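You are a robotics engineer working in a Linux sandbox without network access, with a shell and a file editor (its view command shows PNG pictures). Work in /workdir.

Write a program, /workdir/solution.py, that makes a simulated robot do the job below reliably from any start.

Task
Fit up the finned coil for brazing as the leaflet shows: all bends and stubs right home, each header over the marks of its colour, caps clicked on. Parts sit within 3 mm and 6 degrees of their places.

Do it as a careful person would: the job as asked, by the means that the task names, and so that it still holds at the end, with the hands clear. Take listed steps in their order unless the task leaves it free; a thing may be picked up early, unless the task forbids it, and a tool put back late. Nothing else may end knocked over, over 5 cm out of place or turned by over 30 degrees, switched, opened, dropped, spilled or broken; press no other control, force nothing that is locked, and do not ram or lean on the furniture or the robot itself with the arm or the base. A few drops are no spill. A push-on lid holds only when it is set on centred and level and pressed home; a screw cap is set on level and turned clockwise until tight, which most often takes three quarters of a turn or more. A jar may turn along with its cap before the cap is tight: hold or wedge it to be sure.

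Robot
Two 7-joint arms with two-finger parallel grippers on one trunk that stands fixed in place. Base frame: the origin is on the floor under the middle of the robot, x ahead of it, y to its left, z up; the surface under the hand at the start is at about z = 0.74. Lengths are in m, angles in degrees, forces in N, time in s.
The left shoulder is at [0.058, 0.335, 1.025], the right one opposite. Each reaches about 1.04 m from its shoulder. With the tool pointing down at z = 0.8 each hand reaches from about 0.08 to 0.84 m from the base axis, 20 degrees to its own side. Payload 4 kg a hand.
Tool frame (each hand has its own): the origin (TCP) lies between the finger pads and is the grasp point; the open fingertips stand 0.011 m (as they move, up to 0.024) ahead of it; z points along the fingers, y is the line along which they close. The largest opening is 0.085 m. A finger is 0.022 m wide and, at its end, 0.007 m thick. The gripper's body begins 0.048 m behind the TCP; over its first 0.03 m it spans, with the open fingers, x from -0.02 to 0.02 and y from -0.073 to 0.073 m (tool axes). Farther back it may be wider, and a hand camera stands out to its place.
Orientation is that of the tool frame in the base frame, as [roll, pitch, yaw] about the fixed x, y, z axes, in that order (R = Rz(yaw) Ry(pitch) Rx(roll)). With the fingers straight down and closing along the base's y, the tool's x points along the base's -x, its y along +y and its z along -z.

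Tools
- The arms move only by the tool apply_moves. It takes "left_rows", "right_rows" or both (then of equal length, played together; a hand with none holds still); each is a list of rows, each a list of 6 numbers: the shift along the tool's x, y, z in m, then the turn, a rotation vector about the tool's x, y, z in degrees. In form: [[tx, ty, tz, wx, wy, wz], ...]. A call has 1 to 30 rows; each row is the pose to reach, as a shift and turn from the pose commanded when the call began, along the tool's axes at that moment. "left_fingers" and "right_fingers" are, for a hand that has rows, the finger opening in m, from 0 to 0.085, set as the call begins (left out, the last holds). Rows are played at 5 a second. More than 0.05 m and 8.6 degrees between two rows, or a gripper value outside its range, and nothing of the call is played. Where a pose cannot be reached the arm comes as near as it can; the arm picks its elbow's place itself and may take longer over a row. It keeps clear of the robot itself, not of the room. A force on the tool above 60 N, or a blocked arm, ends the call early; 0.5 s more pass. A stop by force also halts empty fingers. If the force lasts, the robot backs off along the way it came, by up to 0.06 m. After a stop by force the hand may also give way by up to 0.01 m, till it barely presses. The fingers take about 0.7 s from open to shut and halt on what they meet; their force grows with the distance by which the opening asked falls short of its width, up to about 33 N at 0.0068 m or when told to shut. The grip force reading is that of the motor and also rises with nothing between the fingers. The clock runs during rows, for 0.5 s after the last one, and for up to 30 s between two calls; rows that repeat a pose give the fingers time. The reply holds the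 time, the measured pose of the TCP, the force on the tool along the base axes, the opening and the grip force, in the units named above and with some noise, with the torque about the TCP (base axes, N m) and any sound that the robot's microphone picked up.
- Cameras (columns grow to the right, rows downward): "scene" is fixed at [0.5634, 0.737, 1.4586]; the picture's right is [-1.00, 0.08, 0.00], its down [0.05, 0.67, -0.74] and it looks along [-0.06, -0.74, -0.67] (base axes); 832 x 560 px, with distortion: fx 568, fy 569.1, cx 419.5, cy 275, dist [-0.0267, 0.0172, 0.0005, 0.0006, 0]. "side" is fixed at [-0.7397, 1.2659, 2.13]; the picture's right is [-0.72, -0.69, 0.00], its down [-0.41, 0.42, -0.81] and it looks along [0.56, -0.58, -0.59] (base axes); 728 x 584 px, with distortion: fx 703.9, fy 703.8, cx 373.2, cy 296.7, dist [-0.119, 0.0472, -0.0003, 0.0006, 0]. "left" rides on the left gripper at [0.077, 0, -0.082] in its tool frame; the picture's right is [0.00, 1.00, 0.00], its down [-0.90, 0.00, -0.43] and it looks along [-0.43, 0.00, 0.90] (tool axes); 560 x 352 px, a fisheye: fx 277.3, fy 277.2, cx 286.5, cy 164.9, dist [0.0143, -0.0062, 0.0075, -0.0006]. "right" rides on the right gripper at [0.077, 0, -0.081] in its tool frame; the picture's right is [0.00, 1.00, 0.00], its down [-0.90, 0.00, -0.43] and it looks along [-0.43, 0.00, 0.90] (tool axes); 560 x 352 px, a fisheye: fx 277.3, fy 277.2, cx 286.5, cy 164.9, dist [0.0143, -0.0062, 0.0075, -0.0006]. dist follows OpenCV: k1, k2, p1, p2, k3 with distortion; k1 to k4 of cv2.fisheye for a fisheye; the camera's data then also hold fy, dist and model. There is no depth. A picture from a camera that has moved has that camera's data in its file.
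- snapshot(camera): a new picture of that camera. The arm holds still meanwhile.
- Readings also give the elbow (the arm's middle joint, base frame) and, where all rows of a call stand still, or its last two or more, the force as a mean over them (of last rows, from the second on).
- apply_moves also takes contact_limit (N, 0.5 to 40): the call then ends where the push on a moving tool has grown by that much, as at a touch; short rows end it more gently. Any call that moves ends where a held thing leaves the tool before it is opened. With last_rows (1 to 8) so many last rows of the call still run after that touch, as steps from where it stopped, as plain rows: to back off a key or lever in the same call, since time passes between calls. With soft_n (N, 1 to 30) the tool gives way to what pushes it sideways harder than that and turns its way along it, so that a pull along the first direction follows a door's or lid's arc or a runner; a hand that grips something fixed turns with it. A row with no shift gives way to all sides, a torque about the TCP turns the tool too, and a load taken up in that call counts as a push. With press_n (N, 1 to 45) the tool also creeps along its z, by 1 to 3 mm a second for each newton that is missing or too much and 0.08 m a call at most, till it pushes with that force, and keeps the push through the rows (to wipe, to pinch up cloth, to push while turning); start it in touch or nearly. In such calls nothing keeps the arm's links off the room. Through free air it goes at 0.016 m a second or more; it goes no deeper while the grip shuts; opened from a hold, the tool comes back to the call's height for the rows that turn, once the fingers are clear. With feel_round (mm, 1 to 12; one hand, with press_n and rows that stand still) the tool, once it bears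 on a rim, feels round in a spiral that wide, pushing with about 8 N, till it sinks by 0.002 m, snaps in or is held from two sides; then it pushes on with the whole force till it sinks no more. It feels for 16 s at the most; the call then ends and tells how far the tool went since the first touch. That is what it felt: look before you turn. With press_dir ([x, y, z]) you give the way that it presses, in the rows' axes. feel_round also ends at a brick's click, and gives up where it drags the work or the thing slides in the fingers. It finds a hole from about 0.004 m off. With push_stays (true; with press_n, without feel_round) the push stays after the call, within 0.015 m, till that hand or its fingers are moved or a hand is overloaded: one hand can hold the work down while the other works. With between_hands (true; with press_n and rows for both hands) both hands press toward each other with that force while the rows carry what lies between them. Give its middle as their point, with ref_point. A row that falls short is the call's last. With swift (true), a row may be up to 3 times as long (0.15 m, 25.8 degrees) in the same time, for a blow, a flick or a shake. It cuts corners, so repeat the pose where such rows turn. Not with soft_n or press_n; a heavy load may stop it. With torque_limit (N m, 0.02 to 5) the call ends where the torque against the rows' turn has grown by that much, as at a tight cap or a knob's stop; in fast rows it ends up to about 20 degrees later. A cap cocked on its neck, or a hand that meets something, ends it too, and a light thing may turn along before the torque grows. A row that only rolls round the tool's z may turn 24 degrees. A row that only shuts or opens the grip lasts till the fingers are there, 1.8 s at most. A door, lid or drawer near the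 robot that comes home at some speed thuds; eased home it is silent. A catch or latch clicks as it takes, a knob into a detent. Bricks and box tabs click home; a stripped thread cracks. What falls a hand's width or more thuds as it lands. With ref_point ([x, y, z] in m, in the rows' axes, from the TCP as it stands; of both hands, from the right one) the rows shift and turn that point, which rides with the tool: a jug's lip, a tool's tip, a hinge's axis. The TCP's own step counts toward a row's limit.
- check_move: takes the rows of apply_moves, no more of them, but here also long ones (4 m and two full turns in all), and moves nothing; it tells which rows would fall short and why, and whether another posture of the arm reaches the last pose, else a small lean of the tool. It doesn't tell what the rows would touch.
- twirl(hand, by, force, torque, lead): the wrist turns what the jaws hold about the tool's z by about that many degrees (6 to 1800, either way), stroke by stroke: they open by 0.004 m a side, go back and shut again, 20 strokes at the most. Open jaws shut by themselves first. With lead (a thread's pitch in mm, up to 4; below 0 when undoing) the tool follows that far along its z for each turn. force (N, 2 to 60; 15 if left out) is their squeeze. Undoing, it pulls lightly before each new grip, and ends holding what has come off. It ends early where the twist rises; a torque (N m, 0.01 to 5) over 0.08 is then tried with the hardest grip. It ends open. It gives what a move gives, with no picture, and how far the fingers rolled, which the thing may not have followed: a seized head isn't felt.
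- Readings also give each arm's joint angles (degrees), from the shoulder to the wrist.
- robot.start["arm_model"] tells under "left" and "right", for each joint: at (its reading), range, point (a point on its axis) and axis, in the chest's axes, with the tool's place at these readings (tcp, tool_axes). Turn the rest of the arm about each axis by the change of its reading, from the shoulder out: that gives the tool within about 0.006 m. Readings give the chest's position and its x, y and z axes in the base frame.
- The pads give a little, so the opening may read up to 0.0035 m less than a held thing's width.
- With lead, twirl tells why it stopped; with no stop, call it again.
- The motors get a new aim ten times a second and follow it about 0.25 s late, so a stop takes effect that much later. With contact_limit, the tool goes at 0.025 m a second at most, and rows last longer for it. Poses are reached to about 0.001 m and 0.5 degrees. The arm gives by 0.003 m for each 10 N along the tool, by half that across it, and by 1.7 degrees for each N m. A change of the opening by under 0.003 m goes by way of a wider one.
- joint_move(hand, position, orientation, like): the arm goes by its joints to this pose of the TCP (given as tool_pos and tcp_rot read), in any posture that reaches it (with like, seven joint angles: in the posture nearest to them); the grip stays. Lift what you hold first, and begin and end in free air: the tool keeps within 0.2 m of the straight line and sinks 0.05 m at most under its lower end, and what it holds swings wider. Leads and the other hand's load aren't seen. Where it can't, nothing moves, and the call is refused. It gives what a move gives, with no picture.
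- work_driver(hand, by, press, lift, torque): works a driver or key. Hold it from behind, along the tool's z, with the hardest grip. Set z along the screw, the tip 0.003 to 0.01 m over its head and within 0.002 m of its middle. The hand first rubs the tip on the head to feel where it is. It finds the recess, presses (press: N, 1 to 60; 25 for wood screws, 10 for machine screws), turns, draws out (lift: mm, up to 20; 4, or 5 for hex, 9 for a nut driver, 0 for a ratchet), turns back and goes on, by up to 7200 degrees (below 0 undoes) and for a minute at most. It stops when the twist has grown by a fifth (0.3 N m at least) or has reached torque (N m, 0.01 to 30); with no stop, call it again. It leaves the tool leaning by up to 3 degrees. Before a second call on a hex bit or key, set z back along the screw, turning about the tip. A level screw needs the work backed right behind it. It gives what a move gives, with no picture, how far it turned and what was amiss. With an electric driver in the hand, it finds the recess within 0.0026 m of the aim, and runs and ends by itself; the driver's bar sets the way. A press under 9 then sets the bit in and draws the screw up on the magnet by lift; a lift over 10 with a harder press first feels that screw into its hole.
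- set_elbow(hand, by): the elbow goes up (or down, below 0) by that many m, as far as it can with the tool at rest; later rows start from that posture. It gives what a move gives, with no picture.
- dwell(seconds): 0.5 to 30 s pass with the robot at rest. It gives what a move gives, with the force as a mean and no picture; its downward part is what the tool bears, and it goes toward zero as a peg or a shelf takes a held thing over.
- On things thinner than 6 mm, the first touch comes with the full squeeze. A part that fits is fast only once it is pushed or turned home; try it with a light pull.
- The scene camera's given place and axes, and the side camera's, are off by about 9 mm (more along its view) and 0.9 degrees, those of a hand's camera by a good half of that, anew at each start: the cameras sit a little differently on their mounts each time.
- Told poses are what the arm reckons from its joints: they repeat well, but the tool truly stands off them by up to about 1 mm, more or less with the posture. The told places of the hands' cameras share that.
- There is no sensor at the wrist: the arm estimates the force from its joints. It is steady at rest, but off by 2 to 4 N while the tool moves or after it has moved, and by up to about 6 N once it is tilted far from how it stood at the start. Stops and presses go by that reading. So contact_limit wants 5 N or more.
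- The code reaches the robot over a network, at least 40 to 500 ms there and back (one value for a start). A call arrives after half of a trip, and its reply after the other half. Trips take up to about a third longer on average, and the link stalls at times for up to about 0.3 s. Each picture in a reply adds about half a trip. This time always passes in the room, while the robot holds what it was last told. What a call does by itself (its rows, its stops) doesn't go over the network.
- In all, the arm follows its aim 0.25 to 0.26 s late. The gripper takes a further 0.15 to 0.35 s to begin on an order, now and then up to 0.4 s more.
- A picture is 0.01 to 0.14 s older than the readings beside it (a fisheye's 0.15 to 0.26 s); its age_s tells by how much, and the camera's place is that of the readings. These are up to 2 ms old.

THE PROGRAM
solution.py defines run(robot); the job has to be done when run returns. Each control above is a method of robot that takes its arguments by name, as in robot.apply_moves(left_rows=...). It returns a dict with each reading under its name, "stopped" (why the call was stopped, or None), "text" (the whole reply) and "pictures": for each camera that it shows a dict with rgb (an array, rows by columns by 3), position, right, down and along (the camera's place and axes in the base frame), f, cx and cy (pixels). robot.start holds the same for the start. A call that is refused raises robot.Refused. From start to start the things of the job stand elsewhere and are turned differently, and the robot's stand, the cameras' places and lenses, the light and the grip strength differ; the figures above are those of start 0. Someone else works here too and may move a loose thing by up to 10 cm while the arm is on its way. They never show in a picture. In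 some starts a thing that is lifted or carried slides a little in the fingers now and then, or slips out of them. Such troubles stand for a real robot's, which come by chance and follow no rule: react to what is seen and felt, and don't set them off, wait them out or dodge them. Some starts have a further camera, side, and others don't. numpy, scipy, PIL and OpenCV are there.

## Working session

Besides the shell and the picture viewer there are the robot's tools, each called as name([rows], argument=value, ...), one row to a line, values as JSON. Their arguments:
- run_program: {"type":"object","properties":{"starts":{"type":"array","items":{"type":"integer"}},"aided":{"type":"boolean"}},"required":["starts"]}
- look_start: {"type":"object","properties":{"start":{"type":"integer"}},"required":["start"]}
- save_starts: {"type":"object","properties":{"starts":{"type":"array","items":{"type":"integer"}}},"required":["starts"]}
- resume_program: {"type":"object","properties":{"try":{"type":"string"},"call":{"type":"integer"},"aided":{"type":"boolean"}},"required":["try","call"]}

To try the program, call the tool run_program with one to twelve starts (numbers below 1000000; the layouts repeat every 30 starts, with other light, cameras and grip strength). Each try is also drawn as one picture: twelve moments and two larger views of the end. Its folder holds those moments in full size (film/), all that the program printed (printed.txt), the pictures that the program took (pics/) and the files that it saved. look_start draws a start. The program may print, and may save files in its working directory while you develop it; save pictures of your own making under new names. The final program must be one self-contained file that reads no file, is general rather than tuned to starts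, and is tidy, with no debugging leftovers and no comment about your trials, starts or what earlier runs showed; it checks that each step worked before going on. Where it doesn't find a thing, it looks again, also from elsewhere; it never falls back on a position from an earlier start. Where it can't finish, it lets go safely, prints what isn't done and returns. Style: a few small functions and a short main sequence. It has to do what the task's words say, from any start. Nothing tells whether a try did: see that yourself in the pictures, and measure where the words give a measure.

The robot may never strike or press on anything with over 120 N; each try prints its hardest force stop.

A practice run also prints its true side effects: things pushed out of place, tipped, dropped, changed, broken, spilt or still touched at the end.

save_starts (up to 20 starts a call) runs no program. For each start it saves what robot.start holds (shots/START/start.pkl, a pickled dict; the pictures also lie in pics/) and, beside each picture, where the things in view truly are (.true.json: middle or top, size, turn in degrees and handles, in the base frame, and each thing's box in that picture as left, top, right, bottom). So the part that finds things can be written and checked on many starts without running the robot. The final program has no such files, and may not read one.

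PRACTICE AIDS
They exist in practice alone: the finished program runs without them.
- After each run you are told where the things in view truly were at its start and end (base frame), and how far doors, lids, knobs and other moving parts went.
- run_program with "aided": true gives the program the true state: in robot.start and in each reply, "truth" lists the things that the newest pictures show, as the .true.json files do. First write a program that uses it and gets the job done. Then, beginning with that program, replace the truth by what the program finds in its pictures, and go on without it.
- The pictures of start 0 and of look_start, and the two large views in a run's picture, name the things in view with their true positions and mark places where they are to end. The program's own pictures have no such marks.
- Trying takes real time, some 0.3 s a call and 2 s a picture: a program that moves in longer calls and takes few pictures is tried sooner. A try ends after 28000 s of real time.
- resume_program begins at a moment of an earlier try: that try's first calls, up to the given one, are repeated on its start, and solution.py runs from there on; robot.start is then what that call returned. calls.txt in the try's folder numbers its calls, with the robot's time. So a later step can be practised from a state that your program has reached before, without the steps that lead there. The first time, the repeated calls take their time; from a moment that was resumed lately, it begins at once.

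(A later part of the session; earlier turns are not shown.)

```bash
cd /workdir && ls && wc -l src/*.py
```

```text
build.sh
c1.py
c10.py
c11.py
c12.py
c13.py
c14.py
c2.py
c3.py
c4.py
c5.py
c6.py
c7.py
c8.py
c9.py
lib0.py
off.py
old
pics
runs
s1.py
s2.py
sheet.py
shots
solution.py
src
start0
sv
t2.py
t3.py
t4.py
t5.py
tmp
tools.py
vis0.py
   99 src/a_geo.py
  207 src/b_shapes.py
  184 src/c_view.py
  109 src/d_find.py
  150 src/e_arm.py
   29 src/f_plan.py
  226 src/g_job.py
   65 src/z_dev.py
 1069 total
```

```bash
cd /workdir && cat src/a_geo.py src/b_shapes.py src/c_view.py
```

```text
"""Fits up a finned coil for brazing: return bends, stubs, headers and caps, as its leaflet shows.

Poses are 4 x 4 matrices in the base frame, lengths in m, angles in degrees.
"""
import collections
import copy
import functools
import itertools

import cv2
import numpy as np
from scipy import ndimage
from scipy.sparse.csgraph import dijkstra
from scipy.spatial import ConvexHull, Delaunay
from scipy.spatial.transform import Rotation

BENCH, TRAY, RACK = 0.74, 0.749, 0.762
UP = np.array([0.0, 0.0, 1.0])
COPPER, RED, BLUE, PALE, SLATE, WOOD = COLOURS = range(6)


# ---------------------------------------------------------------- geometry

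def unit(v):
    return v / (np.linalg.norm(v, axis=-1, keepdims=True) + 1e-12)


def frame(position=(0, 0, 0), axes=np.eye(3)):
    pose = np.eye(4)
    pose[:3, :3], pose[:3, 3] = axes, position
    return pose


def turn(axes, angles):
    return frame(axes=Rotation.from_euler(axes, angles, degrees=True).as_matrix())


def twist(x):
    """The pose of a shift and a rotation vector (radians)."""
    return frame(x[:3], Rotation.from_rotvec(x[3:6]).as_matrix())


def untwist(pose):
    return np.r_[pose[:3, 3], Rotation.from_matrix(pose[:3, :3]).as_rotvec()]


def nudged(pose, x):
    """The pose shifted, and turned about its own origin, along the base axes."""
    return frame(pose[:3, 3] + x[:3], twist(x)[:3, :3] @ pose[:3, :3])


def raised(pose, height):
    return frame(height * UP) @ pose


def carry(pose, points):
    return points @ np.swapaxes(pose[..., :3, :3], -1, -2) + pose[..., None, :3, 3]


def lattice(*axes):
    return np.stack(np.meshgrid(*axes, indexing='ij'), -1).reshape(-1, len(axes))


def fill(low, high, step):
    return lattice(*[np.linspace(a, b, int(np.ceil((b - a) / step)) + 1) for a, b in zip(low, high)])


def border(half, step):
    """Points round a level rectangle of these half sizes."""
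    points = fill((-half[0], -half[1], 0), (*half, 0), step)
    return points[(abs(points[:, :2]) > np.subtract(half, 1e-6)).any(1)]


def ring(axis, count):
    first = unit(np.cross(axis, [0.3, 0.9, 0.1]))
    angle = np.linspace(0, 2 * np.pi, count, endpoint=False)[:, None]
    return np.cos(angle) * first + np.sin(angle) * np.cross(axis, first)


def first_met(eye, points, tubes):
    """The first tube (two ends and a radius) that the ray through each point meets; -1 where it meets none."""
    ray, along = unit(points - eye), unit(tubes[:, 3:6] - tubes[:, :3])
    length, offset = np.linalg.norm(tubes[:, 3:6] - tubes[:, :3], axis=1), eye - tubes[:, :3]
    start, slope = (offset * along).sum(1), ray @ along.T + 1e-9
    a, b = 1 - slope ** 2 + 1e-9, ray @ offset.T - slope * start
    square = b * b - a * ((offset ** 2).sum(1) - start ** 2 - tubes[:, 6] ** 2)
    root = np.sqrt(np.maximum(square, 0))
    ends = (-start - 0.0003) / slope, (length + 0.0003 - start) / slope
    near, far = np.maximum((-b - root) / a, np.minimum(*ends)), np.minimum((-b + root) / a, np.maximum(*ends))
    near[(square < 0) | (near > far) | (far < 0)] = np.inf
    return np.where(np.isfinite(near.min(1)), near.argmin(1), -1)


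def behind_box(eye, points, pose, low, high):
    """Whether a box hides each point from the eye."""
    inverse = np.linalg.inv(pose)
    start, ray = carry(inverse, eye)[0], (points - eye) @ pose[:3, :3] + 1e-9
    a, b = (low - start) / ray, (high - start) / ray
    return np.maximum(np.minimum(a, b).max(1), 0) < np.minimum(np.maximum(a, b).min(1), 1)


# ---------------------------------------------------------------- the hand and the things of the job

DOWN = turn('y', 180)
FINGERTIP, GAP = 0.0235, 0.02
SOCKET_DEPTH, STUB_LENGTH = 0.014, 0.062


def gripper_boxes(opening):
    """Boxes (low corner, high corner) in the tool frame that enclose the hand."""
    inner = opening / 2
    tip = np.interp(opening, (0, 0.04, 0.065, 0.085), (0.024, 0.022, 0.018, 0.011))
    finger = [((-0.011, inner, tip - 0.02), (0.011, inner + 0.009, tip)),
              ((-0.011, inner, tip - 0.043), (0.011, inner + 0.014, tip - 0.02)),
              ((-0.017, inner, tip - 0.07), (0.017, inner + 0.034, tip - 0.04))]
    mirrored = [((a[0], -b[1], a[2]), (b[0], -a[1], b[2])) for a, b in finger]
    body = [((-0.02, -0.066 - inner / 4, -0.1), (0.02, 0.066 + inner / 4, -0.05)),
            ((-0.056, -0.04, -0.135), (0.04, 0.04, -0.085)),
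            ((0.04, -0.018, -0.135), (0.101, 0.018, -0.083)),
            ((-0.047, -0.047, -0.19), (0.087, 0.047, -0.135)),
            ((-0.05, -0.05, -0.36), (0.05, 0.05, -0.19))]
    return np.array(finger + mirrored + body)


@functools.lru_cache(None)
def gripper_points(opening):
    return np.vstack([fill(low, high, 0.012 if high[2] > -0.04 else 0.022) for low, high in gripper_boxes(opening)])


def weighed(points, colour, weight):
    return np.c_[points, np.full(len(points), colour), np.full(len(points), weight / len(points))]


class Shape:
    """Pipes (path, radius, colour), sampled as the cameras and the fingers meet them."""

    def __init__(self, *pipes):
        tubes, curves, skin = [], [], []
        for path, radius, colour in pipes:
            path = np.array(path, float)
            for a, b in zip(path, path[1:]):
                count = max(1, round(np.linalg.norm(b - a) / 0.003))
                middles = [a + (b - a) * (i + 0.5) / count for i in range(count)]
                tubes.append([*a, *b, radius, colour])
                curves += [[*p, *unit(b - a), radius, colour] for p in middles]
                skin += [p + r * ring(unit(b - a), 12) for p in [a, *middles, b] for r in (radius, radius / 2)]
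            for end, inner in ((path[0], path[1]), (path[-1], path[-2])):
                axis = unit(end - inner)
                curves += [[*(end + radius * e), *np.cross(axis, e), 0, colour] for e in ring(axis, 18)]
        self.pipes, self.tubes, self.skin = pipes, np.array(tubes), np.vstack(skin)
        self.curves = np.array([curve for curve in curves if curve[7] != PALE])

    def tubes_at(self, pose):
        return np.c_[carry(pose, self.tubes[:, :3]), carry(pose, self.tubes[:, 3:6]), self.tubes[:, 6:]]

    def distance(self, points):
        """How far each point, given in the shape's own frame, lies outside it."""
        start, span = self.tubes[:, :3], self.tubes[:, 3:6] - self.tubes[:, :3]
        length = np.linalg.norm(span, axis=1)
        offset = points[..., None, :] - start
        along = (offset * unit(span)).sum(-1)
        across = np.sqrt(np.maximum((offset ** 2).sum(-1) - along ** 2, 0)) - self.tubes[:, 6]
        beyond = abs(along - length / 2) - length / 2
        return (np.hypot(np.maximum(across, 0), np.maximum(beyond, 0)) + np.minimum(np.maximum(across, beyond), 0)).min(-1)

    def gap(self, pose, other):
        """How far, at the most, it stands out of itself from one pose to the other."""
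        return self.distance(carry(np.linalg.inv(pose) @ other, self.skin)).max()

    def template(self):
        """Points (x, y, z, colour, weight) that should show its colours and, weighed down, that should not."""
        cores = self.curves[self.curves[:, 6] > 0][::2]
        around = fill(self.skin.min(0) - 0.009, self.skin.max(0) + 0.009, 0.0035)
        around = around[abs(self.distance(around) - 0.008) < 0.001]
        around = around[np.linspace(0, len(around) - 1, 48).astype(int)]
        colours = np.unique(cores[:, 7])
        inside = [np.vstack([c[:3] + 0.5 * c[6] * ring(c[3:6], 3) for c in cores if c[7] == colour]) for colour in colours]
        return np.vstack([weighed(around, colours[0], -0.8)] + [weighed(*pair, 1 / len(colours)) for pair in zip(inside, colours)])


class Kind(Shape):
    """A kind of part. Its origin is under its middle, as it is fitted; rise is that origin's height over the socket rims.

    grasps are (tool pose in the part's frame, width, cost), twins the turns that leave it looking the same,
    and leans the angles about its x at which it may rest.
    """

    def __init__(self, name, pipes, rise, grasps, twins, leans):
        super().__init__(*pipes)
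        self.name, self.rise, self.twins, self.leans = name, rise, np.array(twins), leans
        self.round, self.colour = len(twins) > 2, pipes[0][2]
        cores = self.curves[self.curves[:, 6] > 0, :3]
        self.heart = cores[np.linalg.norm(cores - cores.mean(0), axis=1).argmin()]
        grasps = [g for g in grasps if self.distance(carry(g[0], gripper_points(g[1] + GAP))).min() > 0.002]
        self.grasps, self.widths, self.costs = map(np.array, zip(*grasps))

    def resting(self, lean, yaw, floor):
        """The pose in which it rests on a floor, with its heart over the origin."""
        pose = turn('xz', (lean, yaw)) @ frame(-self.heart)
        return frame((floor - carry(pose, self.skin)[:, 2].min()) * UP) @ pose


def pinches(point, closing, width, depths, leans=range(-45, 46, 15), cost=0.0):
    """Grasps round a point of a part that close along its x, y or z and lean about that line.

    The fingertips go each of the depths past the point.
    """
    axes = {'x': turn('z', 90), 'y': np.eye(4), 'z': turn('x', 90)}[closing]
    return [(frame(point) @ axes @ turn('y', lean) @ DOWN @ frame((depth - FINGERTIP) * UP),
             width, cost + min(lean ** 2 / 900, 3) + 1.5 * i) for lean in leans for i, depth in enumerate(depths)]


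HALF_TURNS = [turn('z', 0), turn('z', 180)]
SPINS = [turn('z', angle) for angle in range(0, 360, 15)]


def bend(name, half):
    arc = [(half - 0.025 + 0.025 * np.cos(a), 0, 0.021 + 0.025 * np.sin(a)) for a in np.linspace(0, np.pi / 2, 6)]
    side = [(half, 0, 0.0165)] + arc
    pipes = [(side + [(-x, y, z) for x, y, z in side[::-1] if x > 1e-6], 0.008, COPPER)]
    grasps = pinches((0, 0, 0.046), 'y', 0.016, (0.017, 0.011))
    for x in (-half, half):
        pipes += [([(x, 0, 0), (x, 0, 0.014)], 0.008, COPPER), ([(x, 0, 0.014), (x, 0, 0.0165)], 0.0095, PALE)]
        grasps += pinches((x, 0, 0.015), 'x', 0.016, (-0.002,), (-45, 45), 3) + pinches((x, 0, 0.021), 'x', 0.016, (0.005,), (-90, 90))
    return Kind(name, pipes, -SOCKET_DEPTH, grasps, HALF_TURNS, (0, 90))


def stub():
    grasps = pinches((0, 0, 0.052), 'y', 0.016, (0.018, 0.011))
    for height in (0.05, 0.04, 0.03):
        grasps += pinches((0, 0, height), 'y', 0.016, (-0.002,), (-45, 45), 3) + pinches((0, 0, height), 'y', 0.016, (0.005,), (-90, 90))
    twins = SPINS + [spin @ frame(STUB_LENGTH * UP) @ turn('y', 180) for spin in SPINS]
    return Kind('stub', [([(0, 0, 0), STUB_LENGTH * UP], 0.008, COPPER)], -SOCKET_DEPTH, grasps, twins, (0, 90))


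def header_and_cap(word, colour, radius):
    axis, top, rise = radius + 0.017, 2 * radius + 0.041, STUB_LENGTH - 2 * SOCKET_DEPTH
    stops = (-0.0645, -0.0335, -0.0175, 0.0175, 0.0335, 0.0645)
    pipes = [([(a, 0, axis), (b, 0, axis)], radius, colour if i % 2 else COPPER) for i, (a, b) in enumerate(zip(stops, stops[1:]))]
    pipes += [([(x, 0, 0), (x, 0, 0.02)], 0.0095, COPPER) for x in (-0.05, 0.05)]
    pipes += [([(0, 0, top - 0.027), (0, 0, top)], 0.008, COPPER)]
    grasps = (pinches((0, 0, axis), 'y', 2 * radius, (0.009,))
              + pinches((0, 0, top - 0.009), 'x', 0.016, (0.003, -0.002), (-90, -45, -30, 30, 45, 90), 3))
    for x in (-0.024, 0.024):
        grasps += pinches((x, 0, axis), 'z', 2 * radius, (0.008,), (-30, 0, 30, 150, 180, -150), 2)
    header = Kind(f'{word} header', pipes, rise, grasps, HALF_TURNS, (0, 85, 99))
    pipes = [([(0, 0, 0), (0, 0, 0.003)], 0.0114, colour), ([(0, 0, 0.003), (0, 0, 0.0167)], 0.0103, colour)]
    grasps = (pinches((0, 0, 0.008), 'y', 0.022, (0.007, 0.004, 0.001, -0.002))
              + pinches((0, 0, 0.008), 'y', 0.022, (0.001, -0.002), (-135, 135), 3) + pinches((0, 0, 0.008), 'y', 0.022, (0.006, 0.002), (-90, 90)))
    return header, Kind(f'{word} cap', pipes, rise + top - SOCKET_DEPTH, grasps, SPINS, (0, 90))


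LONG, SHORT, STUB = bend('long bend', 0.025 * np.sqrt(2)), bend('short bend', 0.025), stub()
RED_HEADER, RED_CAP = header_and_cap('red', RED, 0.011)
BLUE_HEADER, BLUE_CAP = header_and_cap('blue', BLUE, 0.014)
KINDS = (RED_HEADER, BLUE_HEADER, LONG, SHORT, STUB, RED_CAP, BLUE_CAP)

# The coil's frame lies in the middle of its socket rims; columns count along x from the red end, rows along y.
PLATE, RIMS = BENCH + 0.0905, BENCH + 0.104
COIL_BOX = np.array([-0.186, -0.103, BENCH - RIMS]), np.array([0.186, 0.103, PLATE - RIMS])
RED_MARKS, BLUE_MARKS = ((0, 0), (0, 2)), ((6, 1), (6, 3))


def socket(column, row):
    return np.array([(column - 3) * 0.05, (row - 1.5) * 0.05, 0.0])


SOCKET_PLACES = np.array([socket(*place) for place in lattice(range(7), range(4))])
SOCKETS = Shape(*[([p + (PLATE - RIMS) * UP, p], 0.0095, COPPER) for p in SOCKET_PLACES])
COIL_TOP = np.r_[fill((*COIL_BOX[0][:2], PLATE - RIMS), COIL_BOX[1], 0.0014), SOCKETS.skin]
LEAFLET_BOX = np.array([0, -0.212, 0]), np.array([0.002, 0.212, 0.305])
LEAFLET_LEAN = turn('y', 30)
LEAFLET_ROOM = np.r_[fill((-0.01, -0.225, -0.01), (-0.01, 0.225, 0.315), 0.002), fill((-0.01, -0.225, 0.315), (0.15, 0.225, 0.315), 0.002)]
BENCH_FLOORS, COIL_FLOORS = (BENCH, TRAY, RACK), (PLATE, RIMS, RIMS + 0.02, RIMS + 0.04)


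class Part:
    def __init__(self, kind, pose):
        self.kind, self.pose = kind, pose

    @property
    def spot(self):
        return carry(self.pose, self.kind.heart)[0, :2]


def seat(kind, first, second):
    """A part as it is to end, in the coil's frame, over two sockets."""
    a, b = socket(*first), socket(*second)
    return Part(kind, frame((a + b) / 2 + kind.rise * UP) @ turn('z', np.degrees(np.arctan2(b[1] - a[1], b[0] - a[0]))))


# The leaflet's steps, in its order.
SEATS = [seat(LONG, (0, 1), (1, 0)), seat(LONG, (3, 1), (4, 2)),
         seat(SHORT, (0, 3), (1, 3)), seat(SHORT, (1, 1), (1, 2)), seat(SHORT, (2, 2), (2, 3)),
         seat(SHORT, (2, 0), (2, 1)), seat(SHORT, (3, 0), (4, 0)),
         seat(SHORT, (3, 2), (3, 3)), seat(SHORT, (4, 3), (5, 3)), seat(SHORT, (5, 2), (6, 2)),
         seat(SHORT, (4, 1), (5, 1)), seat(SHORT, (5, 0), (6, 0)),
         *[seat(STUB, mark, mark) for mark in RED_MARKS + BLUE_MARKS],
         seat(RED_HEADER, *RED_MARKS), seat(BLUE_HEADER, *BLUE_MARKS), seat(RED_CAP, *RED_MARKS), seat(BLUE_CAP, *BLUE_MARKS)]


@functools.lru_cache(2)
def assembly(*seats):
    """The sockets with these seats filled, as one shape."""
    return Shape(*SOCKETS.pipes, *[(carry(seat.pose, np.array(path)), *rest) for seat in seats for path, *rest in seat.kind.pipes])


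# ---------------------------------------------------------------- seeing

def ramp(value, low, high):
    return np.clip((value - low) / (high - low), 0, 1)


class View:
    """A picture of a hand camera, with what each pixel's colour says. mount and gain are that camera's corrections."""

    def __init__(self, picture, hand, opening, mount, gain):
        self.lens, self.hand, self.opening, self.mount, self.gain = picture, hand, opening, mount, gain
        self.told = frame(picture['position'], np.c_[picture['right'], picture['down'], picture['along']])
        self.boxes, self.tubes = [], np.zeros((0, 8))
        self.develop()

    def develop(self):
        self.rgb = cv2.GaussianBlur((self.lens['rgb'] * self.gain).astype(np.float32), (0, 0), 0.7)
        red, green, blue = np.moveaxis(np.log(self.rgb + 4), 2, 0)
        warm, yellow = red - green, green - blue
        paints = np.dstack([ramp(warm, 0.32, 0.42) * ramp(yellow - 0.5 * warm, -0.06, 0.02),
                            ramp(warm, 0.45, 0.65) * ramp(yellow - 0.35 * warm, 0.05, -0.05),
                            ramp(-warm - yellow, 0.4, 0.65)])
        pale, slate = ramp(abs(warm), 0.2, 0.12) * ramp(green, 4.0, 4.6), ramp(-warm - yellow, 0.03, 0.13)
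        self.colours = np.dstack([cv2.morphologyEx(paints, cv2.MORPH_CLOSE, np.ones((5, 5))), pale, slate, 1 - slate])
        self.clear = np.pad(np.ones(np.subtract(warm.shape, 8), np.uint8), 4)
        for low, high in gripper_boxes(self.opening)[:7]:
            corners = self.pixels(carry(self.hand, fill(np.maximum(low, (-1, -1, -0.06)) - 0.001, high + 0.001, 0.02)))
            cv2.fillConvexPoly(self.clear, cv2.convexHull(corners.astype(np.int32)), 0)

    @property
    def camera(self):
        return self.told @ twist(self.mount)

    def pixels(self, points):
        camera, lens = self.camera.astype(np.float32), self.lens
        x, y, z = np.moveaxis((points.astype(np.float32) - camera[:3, 3]) @ camera[:3, :3], -1, 0)
        radius = np.hypot(x, y) + 1e-9
        angle = np.arctan2(radius, z)
        scale = angle * np.polyval(np.float32([*lens['dist'][::-1], 1]), np.minimum(angle, 1.3) ** 2) / radius
        return np.stack([lens['f'] * x * scale + lens['cx'], lens['fy'] * y * scale + lens['cy']], -1).astype(np.float32)

    def past(self, boxes=(), parts=()):
        """The same view, blind behind boxes (pose, low, high) and where parts show."""
        view = copy.copy(self)
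        view.boxes, view.clear = [*self.boxes, *boxes], self.clear.copy()
        for part in parts:
            ends = carry(part.pose, part.kind.tubes[:, :6].reshape(-1, 3)).reshape(-1, 2, 3)
            widths = 2 * part.kind.tubes[:, 6] * self.lens['f'] / np.linalg.norm(ends - self.camera[:3, 3], axis=2).min(1)
            for (a, b), width in zip(self.pixels(ends).round().astype(int).tolist(), widths):
                cv2.line(view.clear, a, b, 0, int(min(width, 200)) + 3)
        return view

    def among(self, shape, pose):
        """The same view, knowing of a shape that may stand before or behind what is sought."""
        view = copy.copy(self)
        view.tubes = shape.tubes_at(pose)
        return view

    def in_hand(self):
        """The same view, in the tool's frame."""
        view = copy.copy(self)
        view.told, view.boxes = np.linalg.inv(self.hand) @ self.told, []
        return view

    def sees(self, points):
        """Which points are in plain sight, and the pixels of those."""
        column, row = np.clip(self.pixels(points).round().astype(int), 0, np.subtract(self.clear.shape[::-1], 1)).T
        seen = (self.clear[row, column] > 0) & (np.hypot(column - self.lens['cx'], row - self.lens['cy']) < self.lens['f'])
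        for box in self.boxes:
            seen[seen] = ~behind_box(self.camera[:3, 3], points[seen], *box)
        return seen, (row[seen], column[seen])


def evidence(views, points):
    """For each point and colour, how well the views that see it agree on that colour, from 0 to 1."""
    total, count = np.zeros((len(points), len(COLOURS)), np.float32), np.zeros((len(points), 1), np.float32)
    for view in views:
        near = np.flatnonzero(((points[:, :2] - view.camera[:2, 3]) ** 2).sum(1) < 0.5 ** 2)
        seen, pixels = view.sees(points[near])
        total[near[seen]] += view.colours[pixels]
        count[near[seen]] += 1
    return (total / (count + 0.5)) ** 2


class Field:
    """The evidence of some views, on a grid."""

    def __init__(self, views, low, high, step):
        self.axes = [np.arange(a, b + step / 2, step) for a, b in zip(low, high)]
        self.low, self.step = np.array(low), step
        self.values = evidence(views, lattice(*self.axes)).reshape(*map(len, self.axes), -1)

    def renew(self, views, spot, reach):
        """Takes the evidence round a spot anew."""
        x, y = (np.flatnonzero(abs(axis - middle) < reach) for axis, middle in zip(self.axes, spot))
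        points = lattice(self.axes[0][x], self.axes[1][y], self.axes[2])
        self.values[np.ix_(x, y)] = evidence(views, points).reshape(len(x), len(y), -1, len(COLOURS))

    def match(self, template, poses, spots):
        """The template's scores, for each of the poses shifted to each of the spots (x, y)."""
        margin = int(np.ceil(abs(carry(poses, template[:, :3])[..., :2]).max() / self.step)) + 1
        values = np.pad(self.values, ((margin, margin), (margin, margin), (1, 1), (0, 0)))
        strides = np.array(values.strides[:3]) // values.itemsize
        base = (((spots - self.low[:2]) / self.step).round().astype(int) + margin) @ strides[:2]
        cells = ((carry(poses, template[:, :3]) - self.low * UP) / self.step).round().astype(int)
        cells[..., 2] = np.clip(cells[..., 2] + 1, 0, values.shape[2] - 1)
        offsets = cells @ strides + template[:, 3].astype(int)
        return np.apply_along_axis(lambda offset: values.take(base[:, None] + offset) @ template[:, 4], -1, offsets)


def best_match(scores, poses, spots):
    pose, spot = np.unravel_index(scores.argmax(), scores.shape)
    return frame((*spots[spot], 0)) @ poses[pose]


HUES = np.array([[1, -0.5, -0.5], [1, -1, 0], [-0.7, 0, 0.7]], np.float32)


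def outline(view, shape, pose, reach):
    """Points of the shape's outline in a view: their places, normals per pixel, and where and how clearly an edge lies."""
    eye, curves = view.camera[:3, 3], shape.curves
    curves = np.c_[carry(pose, curves[:, :3]), curves[:, 3:6] @ pose[:3, :3].T, curves[:, 6:]]
    end_on = curves[(abs((curves[:, 3:6] * unit(curves[:, :3] - eye)).sum(1)) > 0.99) & (curves[:, 6] > 0)]
    curves = np.vstack([curves] + [[*c[:3], *across, *c[6:]] for c in end_on for across in ring(c[3:6], 12)[:6]])
    normal = np.cross(curves[:, 3:6], unit(curves[:, :3] - eye))
    keep = np.tile(np.linalg.norm(normal, axis=1) > 0.25, 2)
    normal, curves = np.r_[unit(normal), -unit(normal)], np.r_[curves, curves]
    points, colour = curves[:, :3] + normal * curves[:, 6:7], curves[:, 7].astype(int)
    tubes = np.r_[shape.tubes_at(pose), view.tubes]
    for gap in (0.002, -0.002):
        keep[keep] = view.sees((points + gap * normal)[keep])[0]
    for gap in (0.0005, 0.0015, -0.001):
        met = first_met(eye, (points + gap * normal)[keep], tubes)
        seen = np.r_[tubes[:, 7], -1][met]
        keep[keep] = (seen == colour[keep]) & (met < len(shape.tubes)) if gap < 0 else (seen != colour[keep]) & (seen != RED)
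    points, normal, hue = points[keep], normal[keep], HUES[colour[keep]]
    if not len(points):
        return points, normal, np.zeros(0), np.zeros(0)
    pixel = np.linalg.norm(points - eye, axis=1)[:, None] / view.lens['f']
    steps = np.arange(-int(2 * reach) - 5, int(2 * reach) + 6) / 2
    lines = view.pixels(points[:, None] + (normal * pixel)[:, None] * steps[:, None])
    rgb = cv2.remap(view.rgb, lines, None, cv2.INTER_LINEAR, borderMode=cv2.BORDER_REPLICATE)
    tint = (np.log(rgb + 4) * hue[:, None]).sum(2)
    drop = np.clip(tint[:, :-10] - tint[:, 10:], 0, 0.4)
    score = drop * (np.linalg.norm(np.sqrt(rgb[:, 4:-6]) - np.sqrt(rgb[:, 6:-4]), axis=2)
                    + 5 * np.maximum(tint[:, 4:-6] - tint[:, 6:-4], 0))
    line, peak = np.arange(len(points)), np.clip(score.argmax(1), 1, score.shape[1] - 2)
    before, top, after = (score[line, peak + i] for i in (-1, 0, 1))
    offset = steps[5:-5][peak] + np.clip(0.25 * (before - after) / np.minimum(before - 2 * top + after, -1e-9), -0.5, 0.5)
    return points, normal / pixel, offset, ramp(drop[line, peak], 0.08, 0.28) * (top >= np.maximum(before, after))


def robust_step(slopes, offsets, weights, spread, moved, scale):
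    """The step that best explains the offsets, with a prior of that spread about a start that it has moved from."""
    step, prior = np.zeros(len(spread)), np.diag(np.asarray(spread, float) ** -2)
    for _ in range(4):
        weighed = slopes.T * (0.3 * weights / (1 + ((offsets - slopes @ step) / scale) ** 2))
        step = np.linalg.solve(weighed @ slopes + prior, weighed @ offsets - prior @ moved)
    return step


def fit(views, shape, pose, spread, reaches=(7, 5, 3, 3), mounts=()):
    """Moves the shape (and any given camera mounts) until its outline lies on the pictures' edges.

    Returns the pose and the share of the outline that was found there.
    """
    spread = np.r_[spread, np.tile([0.005] * 3 + [0.01] * 3, len(mounts)), 0.5]
    moved = np.r_[np.zeros(6), *mounts, 0]
    for reach in reaches:
        found = [outline(view, shape, pose, reach) for view in views]
        slopes = []
        for view, (points, normal, _, _) in zip(views, found):
            axes, eye = view.camera[:3, :3], view.camera[:3, 3]
            by_mount = -np.c_[normal @ axes, np.cross(points - eye, normal) @ axes]
            slopes.append(np.hstack([normal, np.cross(points - pose[:3, 3], normal),
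                                     *[by_mount * (mount is view.mount) for mount in mounts], np.ones((len(points), 1))]))
        offsets, weights = (np.concatenate([f[i] for f in found]) for i in (2, 3))
        step = robust_step(np.vstack(slopes), offsets, weights, spread, moved, reach / 4)
        pose, moved = nudged(pose, step), moved + np.r_[step[:-1], 0]
        for i, mount in enumerate(mounts):
            mount += step[6 * i + 6:6 * i + 12]
    return pose, weights @ (abs(offsets - np.vstack(slopes) @ step) < 1.2) / max(len(weights), 12)
```

```bash
cd /workdir && cat src/d_find.py
```

```text
# ---------------------------------------------------------------- finding things

AREA = np.array([0.14, -0.72]), np.array([0.94, 0.64])
FLAT = (0.01, 0.01, 1e-5, 1e-5, 1e-5, 0.1)
LEVEL = (0.006, 0.006, 0.006, 1e-5, 1e-5, 0.15)
STEADY = (0.002, 0.002, 1e-5, 1e-5, 1e-5, 0.005)
NEAR = (0.002, 0.002, 0.0005, 0.01, 0.01, 0.05)
IN_HAND = (0.003, 0.0015, 0.003, 0.01, 0.1, 0.01)
FREE = (0.006, 0.006, 0.006, 0.15, 0.15, 0.15)


def close_to(views, spot, reach=0.45):
    return [view for view in views if np.linalg.norm(view.camera[:2, 3] - spot) < reach]


def find_coil(views):
    """The coil's pose, roughly, from its pale plate, its sockets and its marks; None if it isn't in sight."""
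    field = Field(views, (*AREA[0], PLATE), (*AREA[1], PLATE), 0.005)
    marks = [np.vstack([socket(*place) + 0.015 * ring(UP, 6) for place in places]) for places in (RED_MARKS, BLUE_MARKS)]
    template = np.r_[weighed(fill((-0.175, -0.095, 0), (0.175, 0.095, 0), 0.051), PALE, 1), weighed(SOCKET_PLACES, PALE, -0.7),
                     weighed(border((0.205, 0.122), 0.03), PALE, -0.7), weighed(marks[0], RED, 0.5), weighed(marks[1], BLUE, 0.5)]
    pale = ndimage.uniform_filter(field.values[:, :, 0, PALE], 30)
    spots = np.argwhere(pale >= 0.4 * pale.max()) * field.step + AREA[0]
    poses = np.array([raised(turn('z', yaw), PLATE) for yaw in range(0, 360, 3)])
    scores = field.match(template, poses, spots)
    return raised(best_match(scores, poses, spots), RIMS - PLATE) if scores.max() > 0.25 else None


def calibrate(views, coil):
    """Corrects the cameras' mounts on the grid of sockets and their colours on the bare plate."""
    mounts = list({id(view.mount): view.mount for view in views}.values())
    coil = fit(close_to(views, coil[:2, 3], 0.4), SOCKETS, coil, FLAT, (8, 8, 6, 4, 3, 3), mounts)[0]
    plate = carry(coil, fill((-0.125, -0.05, PLATE - RIMS), (0.125, 0.05, PLATE - RIMS), 0.0501))
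    for mount in mounts:
        own = [view for view in views if view.mount is mount]
        white = np.median(np.vstack([view.rgb[view.sees(plate)[1]] for view in own]), axis=0)
        own[0].gain *= np.clip(white[1] / white, 0.85, 1.15)
    for view in views:
        view.develop()


def find_leaflet(views):
    """The pose of the leaflet's face, from the middle of its lower edge; None if it isn't in sight."""
    field = Field(views, (0.3, -0.6, BENCH), (1.15, 0.6, BENCH + 0.28), 0.01)
    around = fill((0, -0.232, -0.02), (0, 0.232, 0.22), 0.03)
    template = np.r_[weighed(fill((0, -0.2, 0.012), (0, 0.2, 0.2), 0.04), PALE, 1),
                     weighed(around[(abs(around[:, 1]) > 0.23) | (around[:, 2] < 0)], PALE, -1)]
    poses = np.array([raised(turn('z', yaw), BENCH) @ LEAFLET_LEAN for yaw in range(-45, 46, 3)])
    spots = fill((0.4, -0.35), (1.0, 0.35), 0.01)
    scores = field.match(template, poses, spots)
    return best_match(scores, poses, spots) if scores.max() > 0.2 else None


def find_trays(views):
    """Yields points that cover the slate trays and the wooden racks on them."""
    field = Field(views, (*AREA[0], TRAY), (*AREA[1], TRAY), 0.002)
    slate = cv2.morphologyEx(np.uint8(field.values[:, :, 0, SLATE] > 0.6), cv2.MORPH_CLOSE, np.ones((25, 25)))
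    for contour in cv2.findContours(slate, cv2.RETR_EXTERNAL, cv2.CHAIN_APPROX_SIMPLE)[0]:
        middle, size, yaw = cv2.minAreaRect(contour[..., ::-1])
        half = np.r_[size, 0] * field.step / 2
        if 0.08 < half[:2].min() and half.max() < 0.18:
            top = carry(frame(field.low + np.r_[middle, 0] * field.step) @ turn('z', yaw), fill(-half, half, 0.0014))
            racks = top + (RACK - TRAY) * UP
            yield np.r_[top, racks[np.minimum(evidence(views, racks), evidence(views, top))[:, WOOD] > 0.5]]


def likeness(views, kind, pose):
    points, colour, weight = np.hsplit(kind.template, (3, 4))
    return float(weight[:, 0] @ np.take_along_axis(evidence(views, carry(pose, points)), colour.astype(int), 1)[:, 0])


def fit_resting(views, kind, starts):
    """The best fit from starts (by lean), and its share. It takes a steady lean where that is all but the same."""
    fits = [fit(views, kind, start, FREE) for start in starts.values()]
    pose, share = max(fits, key=lambda found: likeness(views, kind, found[0]) + found[1])
    for lean in starts.keys() & kind.leans:
        steady = fit(views, kind, starts[lean], LEVEL)[0]
        if kind.gap(steady, pose) < 0.003:
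            return steady, share
    return pose, share


def find_parts(views, wanted, area, floors):
    """Yields up to wanted[kind] parts that rest on or near one of the floors, the clearest first."""
    field = Field(views, (*area[0], floors[0] + 0.004), (*area[1], floors[0] + 0.08), 0.004)
    for least, kind in itertools.product((0.63, 0.5), KINDS):
        if not wanted[kind]:
            continue
        leans = (*kind.leans, 30, 60)
        rests = np.array([[kind.resting(lean, yaw, floor) for floor in floors for yaw in range(0, 360, 12)] for lean in leans])
        spots = np.argwhere(field.values[..., kind.colour].max(2) > 0.3) * field.step + field.low[:2]
        scores, misses = field.match(kind.template, rests, spots), 0
        while wanted[kind] and misses < 4 and len(spots) and scores.max() > 0.15:
            spot = spots[scores.max((0, 1)).argmax()]
            distance, near = np.linalg.norm(spots - spot, axis=1), close_to(views, spot)
            starts = {lean: best_match(score, poses, spots) for lean, score, poses in zip(leans, scores * (distance < 0.02), rests)
                      if score.max() > 0.6 * scores.max()}
            pose, share = fit_resting(near, kind, starts)
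            if share < least or likeness(near, kind, pose) < 0.15:
                scores[..., distance < 0.02], misses = 0, misses + 1
                continue
            part = Part(kind, pose)
            views = [view.past(parts=[part]) for view in views]
            field.renew(close_to(views, spot, 0.6), spot, 0.11)
            scores[..., distance < 0.14] = field.match(kind.template, rests, spots[distance < 0.14])
            wanted[kind] -= 1
            yield part
```

```bash
cd /workdir && cat src/e_arm.py src/f_plan.py
```

```text
# ---------------------------------------------------------------- moving

class Trouble(Exception):
    """Something isn't as expected; spot is where to look."""

    def __init__(self, message, spot=None):
        super().__init__(message)
        self.spot = spot


class Terrain:
    """How high things stand over each cell of the bench, widened by a small and by a generous margin."""
    LOW, CELL, SHAPE = np.array([0.0, -0.9]), 0.002, (600, 900)

    def __init__(self, ground, solids=()):
        self.heights = ground.copy()
        for points in solids:
            np.maximum.at(self.heights, self.cells(points), np.float32(points[:, 2]))
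        self.tight, self.loose = (cv2.dilate(self.heights, cv2.getStructuringElement(cv2.MORPH_ELLIPSE, (n, n))) for n in (5, 13))

    @classmethod
    def cells(cls, points):
        cells = np.clip(((points[..., :2] - cls.LOW) / cls.CELL).round().astype(int), 0, np.subtract(cls.SHAPE, 1))
        return cells[..., 0], cells[..., 1]

    def clearances(self, poses, points):
        """How far points that ride on each pose stay over things, with the small and with the generous margin."""
        points = carry(poses, points)
        return [(points[..., 2] - heights[self.cells(points)]).min(-1) for heights in (self.tight, self.loose)]


def to_state(pose):
    """A tool pose as its place, its lean from straight down (a rotation vector) and its heading."""
    _, _, z, w = Rotation.from_matrix((pose @ DOWN)[:3, :3]).as_quat()
    heading = np.degrees(2 * np.arctan2(z, w))
    return np.r_[untwist(pose @ DOWN @ turn('z', -heading)), heading]


def from_state(state):
    return twist(state) @ turn('z', state[6]) @ DOWN


class Arm:
    UPPER, FORE, HAND = 0.4208, 0.3143, 0.31

    def __init__(self, robot, name, side):
        self.robot, self.name, self.side = robot, name, side
        self.shoulder = np.array([0.058, 0.335 * side, 1.025])
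        self.rest = from_state([0.27, 0.37 * side, 1.1, 0, 0, 0, 120 * side])
        self.mount, self.gain, self.load = np.zeros(6), np.ones(3), None
        self.read(robot.start)

    def read(self, reply):
        self.reply, self.opening = reply, reply[f'{self.name}_grip_width']
        self.pose = frame(reply[f'{self.name}_tool_pos']) @ turn('xyz', reply[f'{self.name}_tcp_rot'])

    def play(self, poses, fingers=None, **options):
        """Goes through the poses, a row each. Returns whether it was stopped or fell short."""
        if fingers is not None:
            options[f'{self.name}_fingers'] = float(fingers)
        for first in range(0, len(poses), 20):
            rows = [(untwist(np.linalg.inv(self.pose) @ pose) * np.repeat((1, 180 / np.pi), 3)).tolist() for pose in poses[first:first + 20]]
            self.read(self.robot.apply_moves(**{f'{self.name}_rows': rows}, **options))
            if self.reply['stopped'] or np.linalg.norm(self.pose - poses[first + len(rows) - 1]) > 0.04:
                return True
        return False

    def line(self, start, end, step=0.035):
        way = np.r_[end[:3, 3] - start[:3, 3], untwist(end @ np.linalg.inv(start))[3:]]
        count = int(max(np.linalg.norm(way[:3]) / step, np.linalg.norm(way[3:]) / np.radians(7.5))) + 1
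        return [nudged(start, way * (i + 1) / count) for i in range(count)]

    def move(self, pose, step=0.035, **options):
        return self.play(self.line(self.pose, pose, step), **options)

    def settle(self, pose):
        """Goes to a pose close by as exactly as it can."""
        for _ in range(4):
            if self.move(pose) or (abs(untwist(np.linalg.inv(pose) @ self.pose)) < np.repeat((0.0005, 0.007), 3)).all():
                return

    def grip(self, opening):
        self.play([self.pose], opening)

    def release(self, lift):
        self.grip(min(self.opening + GAP, 0.085))
        self.load = None
        self.play([*self.line(self.pose, raised(self.pose, lift), 0.02), raised(self.pose, lift)])

    def press(self, force, **options):
        self.play([self.pose] * 4, press_n=force, press_dir=(-self.pose[2, :3]).tolist(), **options)

    def look(self):
        return View(self.robot.snapshot(camera=self.name)['pictures'][self.name], self.pose, self.opening, self.mount, self.gain)

    def posture(self, poses):
        """With the elbow up: the stretch from shoulder to wrist, and the wrist's bend, sway and roll."""
        across, closing, along = np.moveaxis(poses[..., :3, :3], -1, 0)
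        span = poses[..., :3, 3] - self.HAND * along - self.shoulder
        stretch = np.linalg.norm(span, axis=-1, keepdims=True)
        hinge, ahead = unit(np.cross(UP, span)), (self.UPPER ** 2 - self.FORE ** 2 + stretch ** 2) / (2 * stretch)
        elbow = ahead * unit(span) + np.sqrt(np.maximum(self.UPPER ** 2 - ahead ** 2, 0)) * np.cross(unit(span), hinge)
        forearm = unit(span - elbow)
        axis = unit(np.cross(forearm, along))
        bend, sway = (np.degrees(np.arccos(np.clip((a * b).sum(-1), -1, 1))) for a, b in ((forearm, along), (axis, hinge)))
        return stretch[..., 0], bend, sway, self.side * np.degrees(np.arctan2(-(axis * across).sum(-1), (axis * closing).sum(-1))) % 360

    def strain(self, poses, turns=155):
        """What it costs the arm to take each pose; infinite where it can't."""
        stretch, bend, sway, roll = self.posture(poses)
        apart = np.linalg.norm(poses[..., :2, 3] - 0.15 * poses[..., :2, 2] - self.rest[:2, 3] * (1, -1), axis=-1) > 0.24
        able = apart & (0.27 < stretch) & (stretch < 0.725) & (15 < bend) & (bend < 112) & (sway < 80) & (abs(roll - 180) < turns)
        cost = 1.5 * ramp(stretch, 0.67, 0.725) + 2 * ramp(abs(roll - 180), 110, 155) + ramp(sway, 30, 80)
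        return np.where(able, cost + 12 * ramp(poses[..., 2, 2], -0.65, -0.3), np.inf)

    def route(self, goal, terrain, points):
        """Poses that lead over everything to the goal, or to as near above it as is safe; None if there are none."""
        start, end = to_state(self.pose), to_state(goal)
        home = np.r_[self.shoulder + (0.36, -0.1 * self.side, 0), 0, 0, 0]
        swing = (end[6] - start[6] + 180) % 360 - 180
        for pull, end[6] in itertools.product((0, 0.2, 0.45, 0.8), start[6] + np.array([swing, swing - np.copysign(360, swing)])):
            along = np.linspace(0, 1, int((abs(end - start) / (0.03, 0.03, 0.03, 0.1, 0.1, 0.1, 7)).max() + 10 * pull) + 2)[:, None]
            states = start + (end - start) * along
            states[:, :6] += (home - states[:, :6]) * pull * np.sin(np.pi * along)
            need = states[:, 2] + 0.03 - terrain.clearances(np.array([from_state(s) for s in states]), points)[1]
            need = ndimage.maximum_filter1d(need, 3)
            states[:, 2] = np.maximum(states[:, 2], np.minimum(np.maximum.accumulate(need), np.maximum.accumulate(need[::-1])[::-1]))
            poses = np.array([from_state(s) for s in states])
            if np.isfinite(self.strain(poses[2:], 181)).all() and abs(np.diff(self.posture(poses)[3])).max() < 90:
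                return [self.pose, poses[0], *poses, poses[-1], goal, goal]
        return None

    def travel(self, goal, terrain, opening=None):
        """Lifts, goes over everything and comes down to the goal."""
        self.tuck()
        points = gripper_points(round(max(self.opening, opening or 0), 3))
        corners = self.route(goal, terrain, np.r_[points, carry(self.load.pose, self.load.kind.skin[::3])] if self.load else points)
        if corners is None:
            raise Trouble(f'the {self.name} arm has no clear way')
        poses = [pose for pair in zip(corners, corners[1:]) for pose in self.line(*pair, 0.045)]
        if self.play(poses, opening) or np.linalg.norm(self.pose[:3, 3] - goal[:3, 3]) > 0.015:
            raise Trouble(f'the {self.name} arm was held up', self.pose[:2, 3])

    def tuck(self):
        """Brings in an elbow that has swung outwards."""
        outwards = self.side * unit(np.cross(UP, self.pose[:3, 3] - self.HAND * self.pose[:3, 2] - self.shoulder))
        if (self.reply[f'{self.name}_elbow'] - self.shoulder) @ outwards > 0.08:
            self.read(self.robot.set_elbow(hand=self.name, by=0.1))


# ---------------------------------------------------------------- planning

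HOVER = 0.055
Move = collections.namedtuple('Move', 'cost arm part start grasp width goal direct')


def tool_costs(arms, tools, width, terrain):
    """What it costs each arm to come down to each tool pose with open fingers; infinite where it can't."""
    costs = np.array([arm.strain(tools) + arm.strain(raised(tools, HOVER)) for arm in arms])
    able = np.isfinite(costs).any(0)
    tight, loose = terrain.clearances(tools[able], gripper_points(round(width + GAP, 3)))
    costs[:, able] += np.where(tight > -0.003, 12 * ramp(-tight, -0.001, 0.003) + 3 * (loose < 0), np.inf)
    return costs


def plan(arms, part, goal, terrain, stops=(), whim=0):
    """The first move of the cheapest way to the goal, which may set the part down at stops to grip it anew."""
    kind, poses = part.kind, np.array([part.pose, goal, *stops])[:, None] @ part.kind.twins
    costs = np.stack([tool_costs(arms, poses @ grasp, width, terrain) + cost + whim * np.random.random()
                      for grasp, width, cost in zip(kind.grasps, kind.widths, kind.costs)], 1).transpose(2, 0, 1, 3)
    legs = costs.min(3)[:, None] + costs.min(3) + 8
    total, ahead = dijkstra(legs.min((2, 3)), indices=1, return_predecessors=True)
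    if np.isinf(total[0]):
        return Move(np.inf, *[None] * 7)
    arm, grasp = np.unravel_index(legs[0, ahead[0]].argmin(), legs.shape[2:])
    start, end = (poses[i, costs[i, arm, grasp].argmin()] for i in (0, ahead[0]))
    return Move(total[0], arms[arm], part, start, kind.grasps[grasp], kind.widths[grasp], end, ahead[0] == 1)
```

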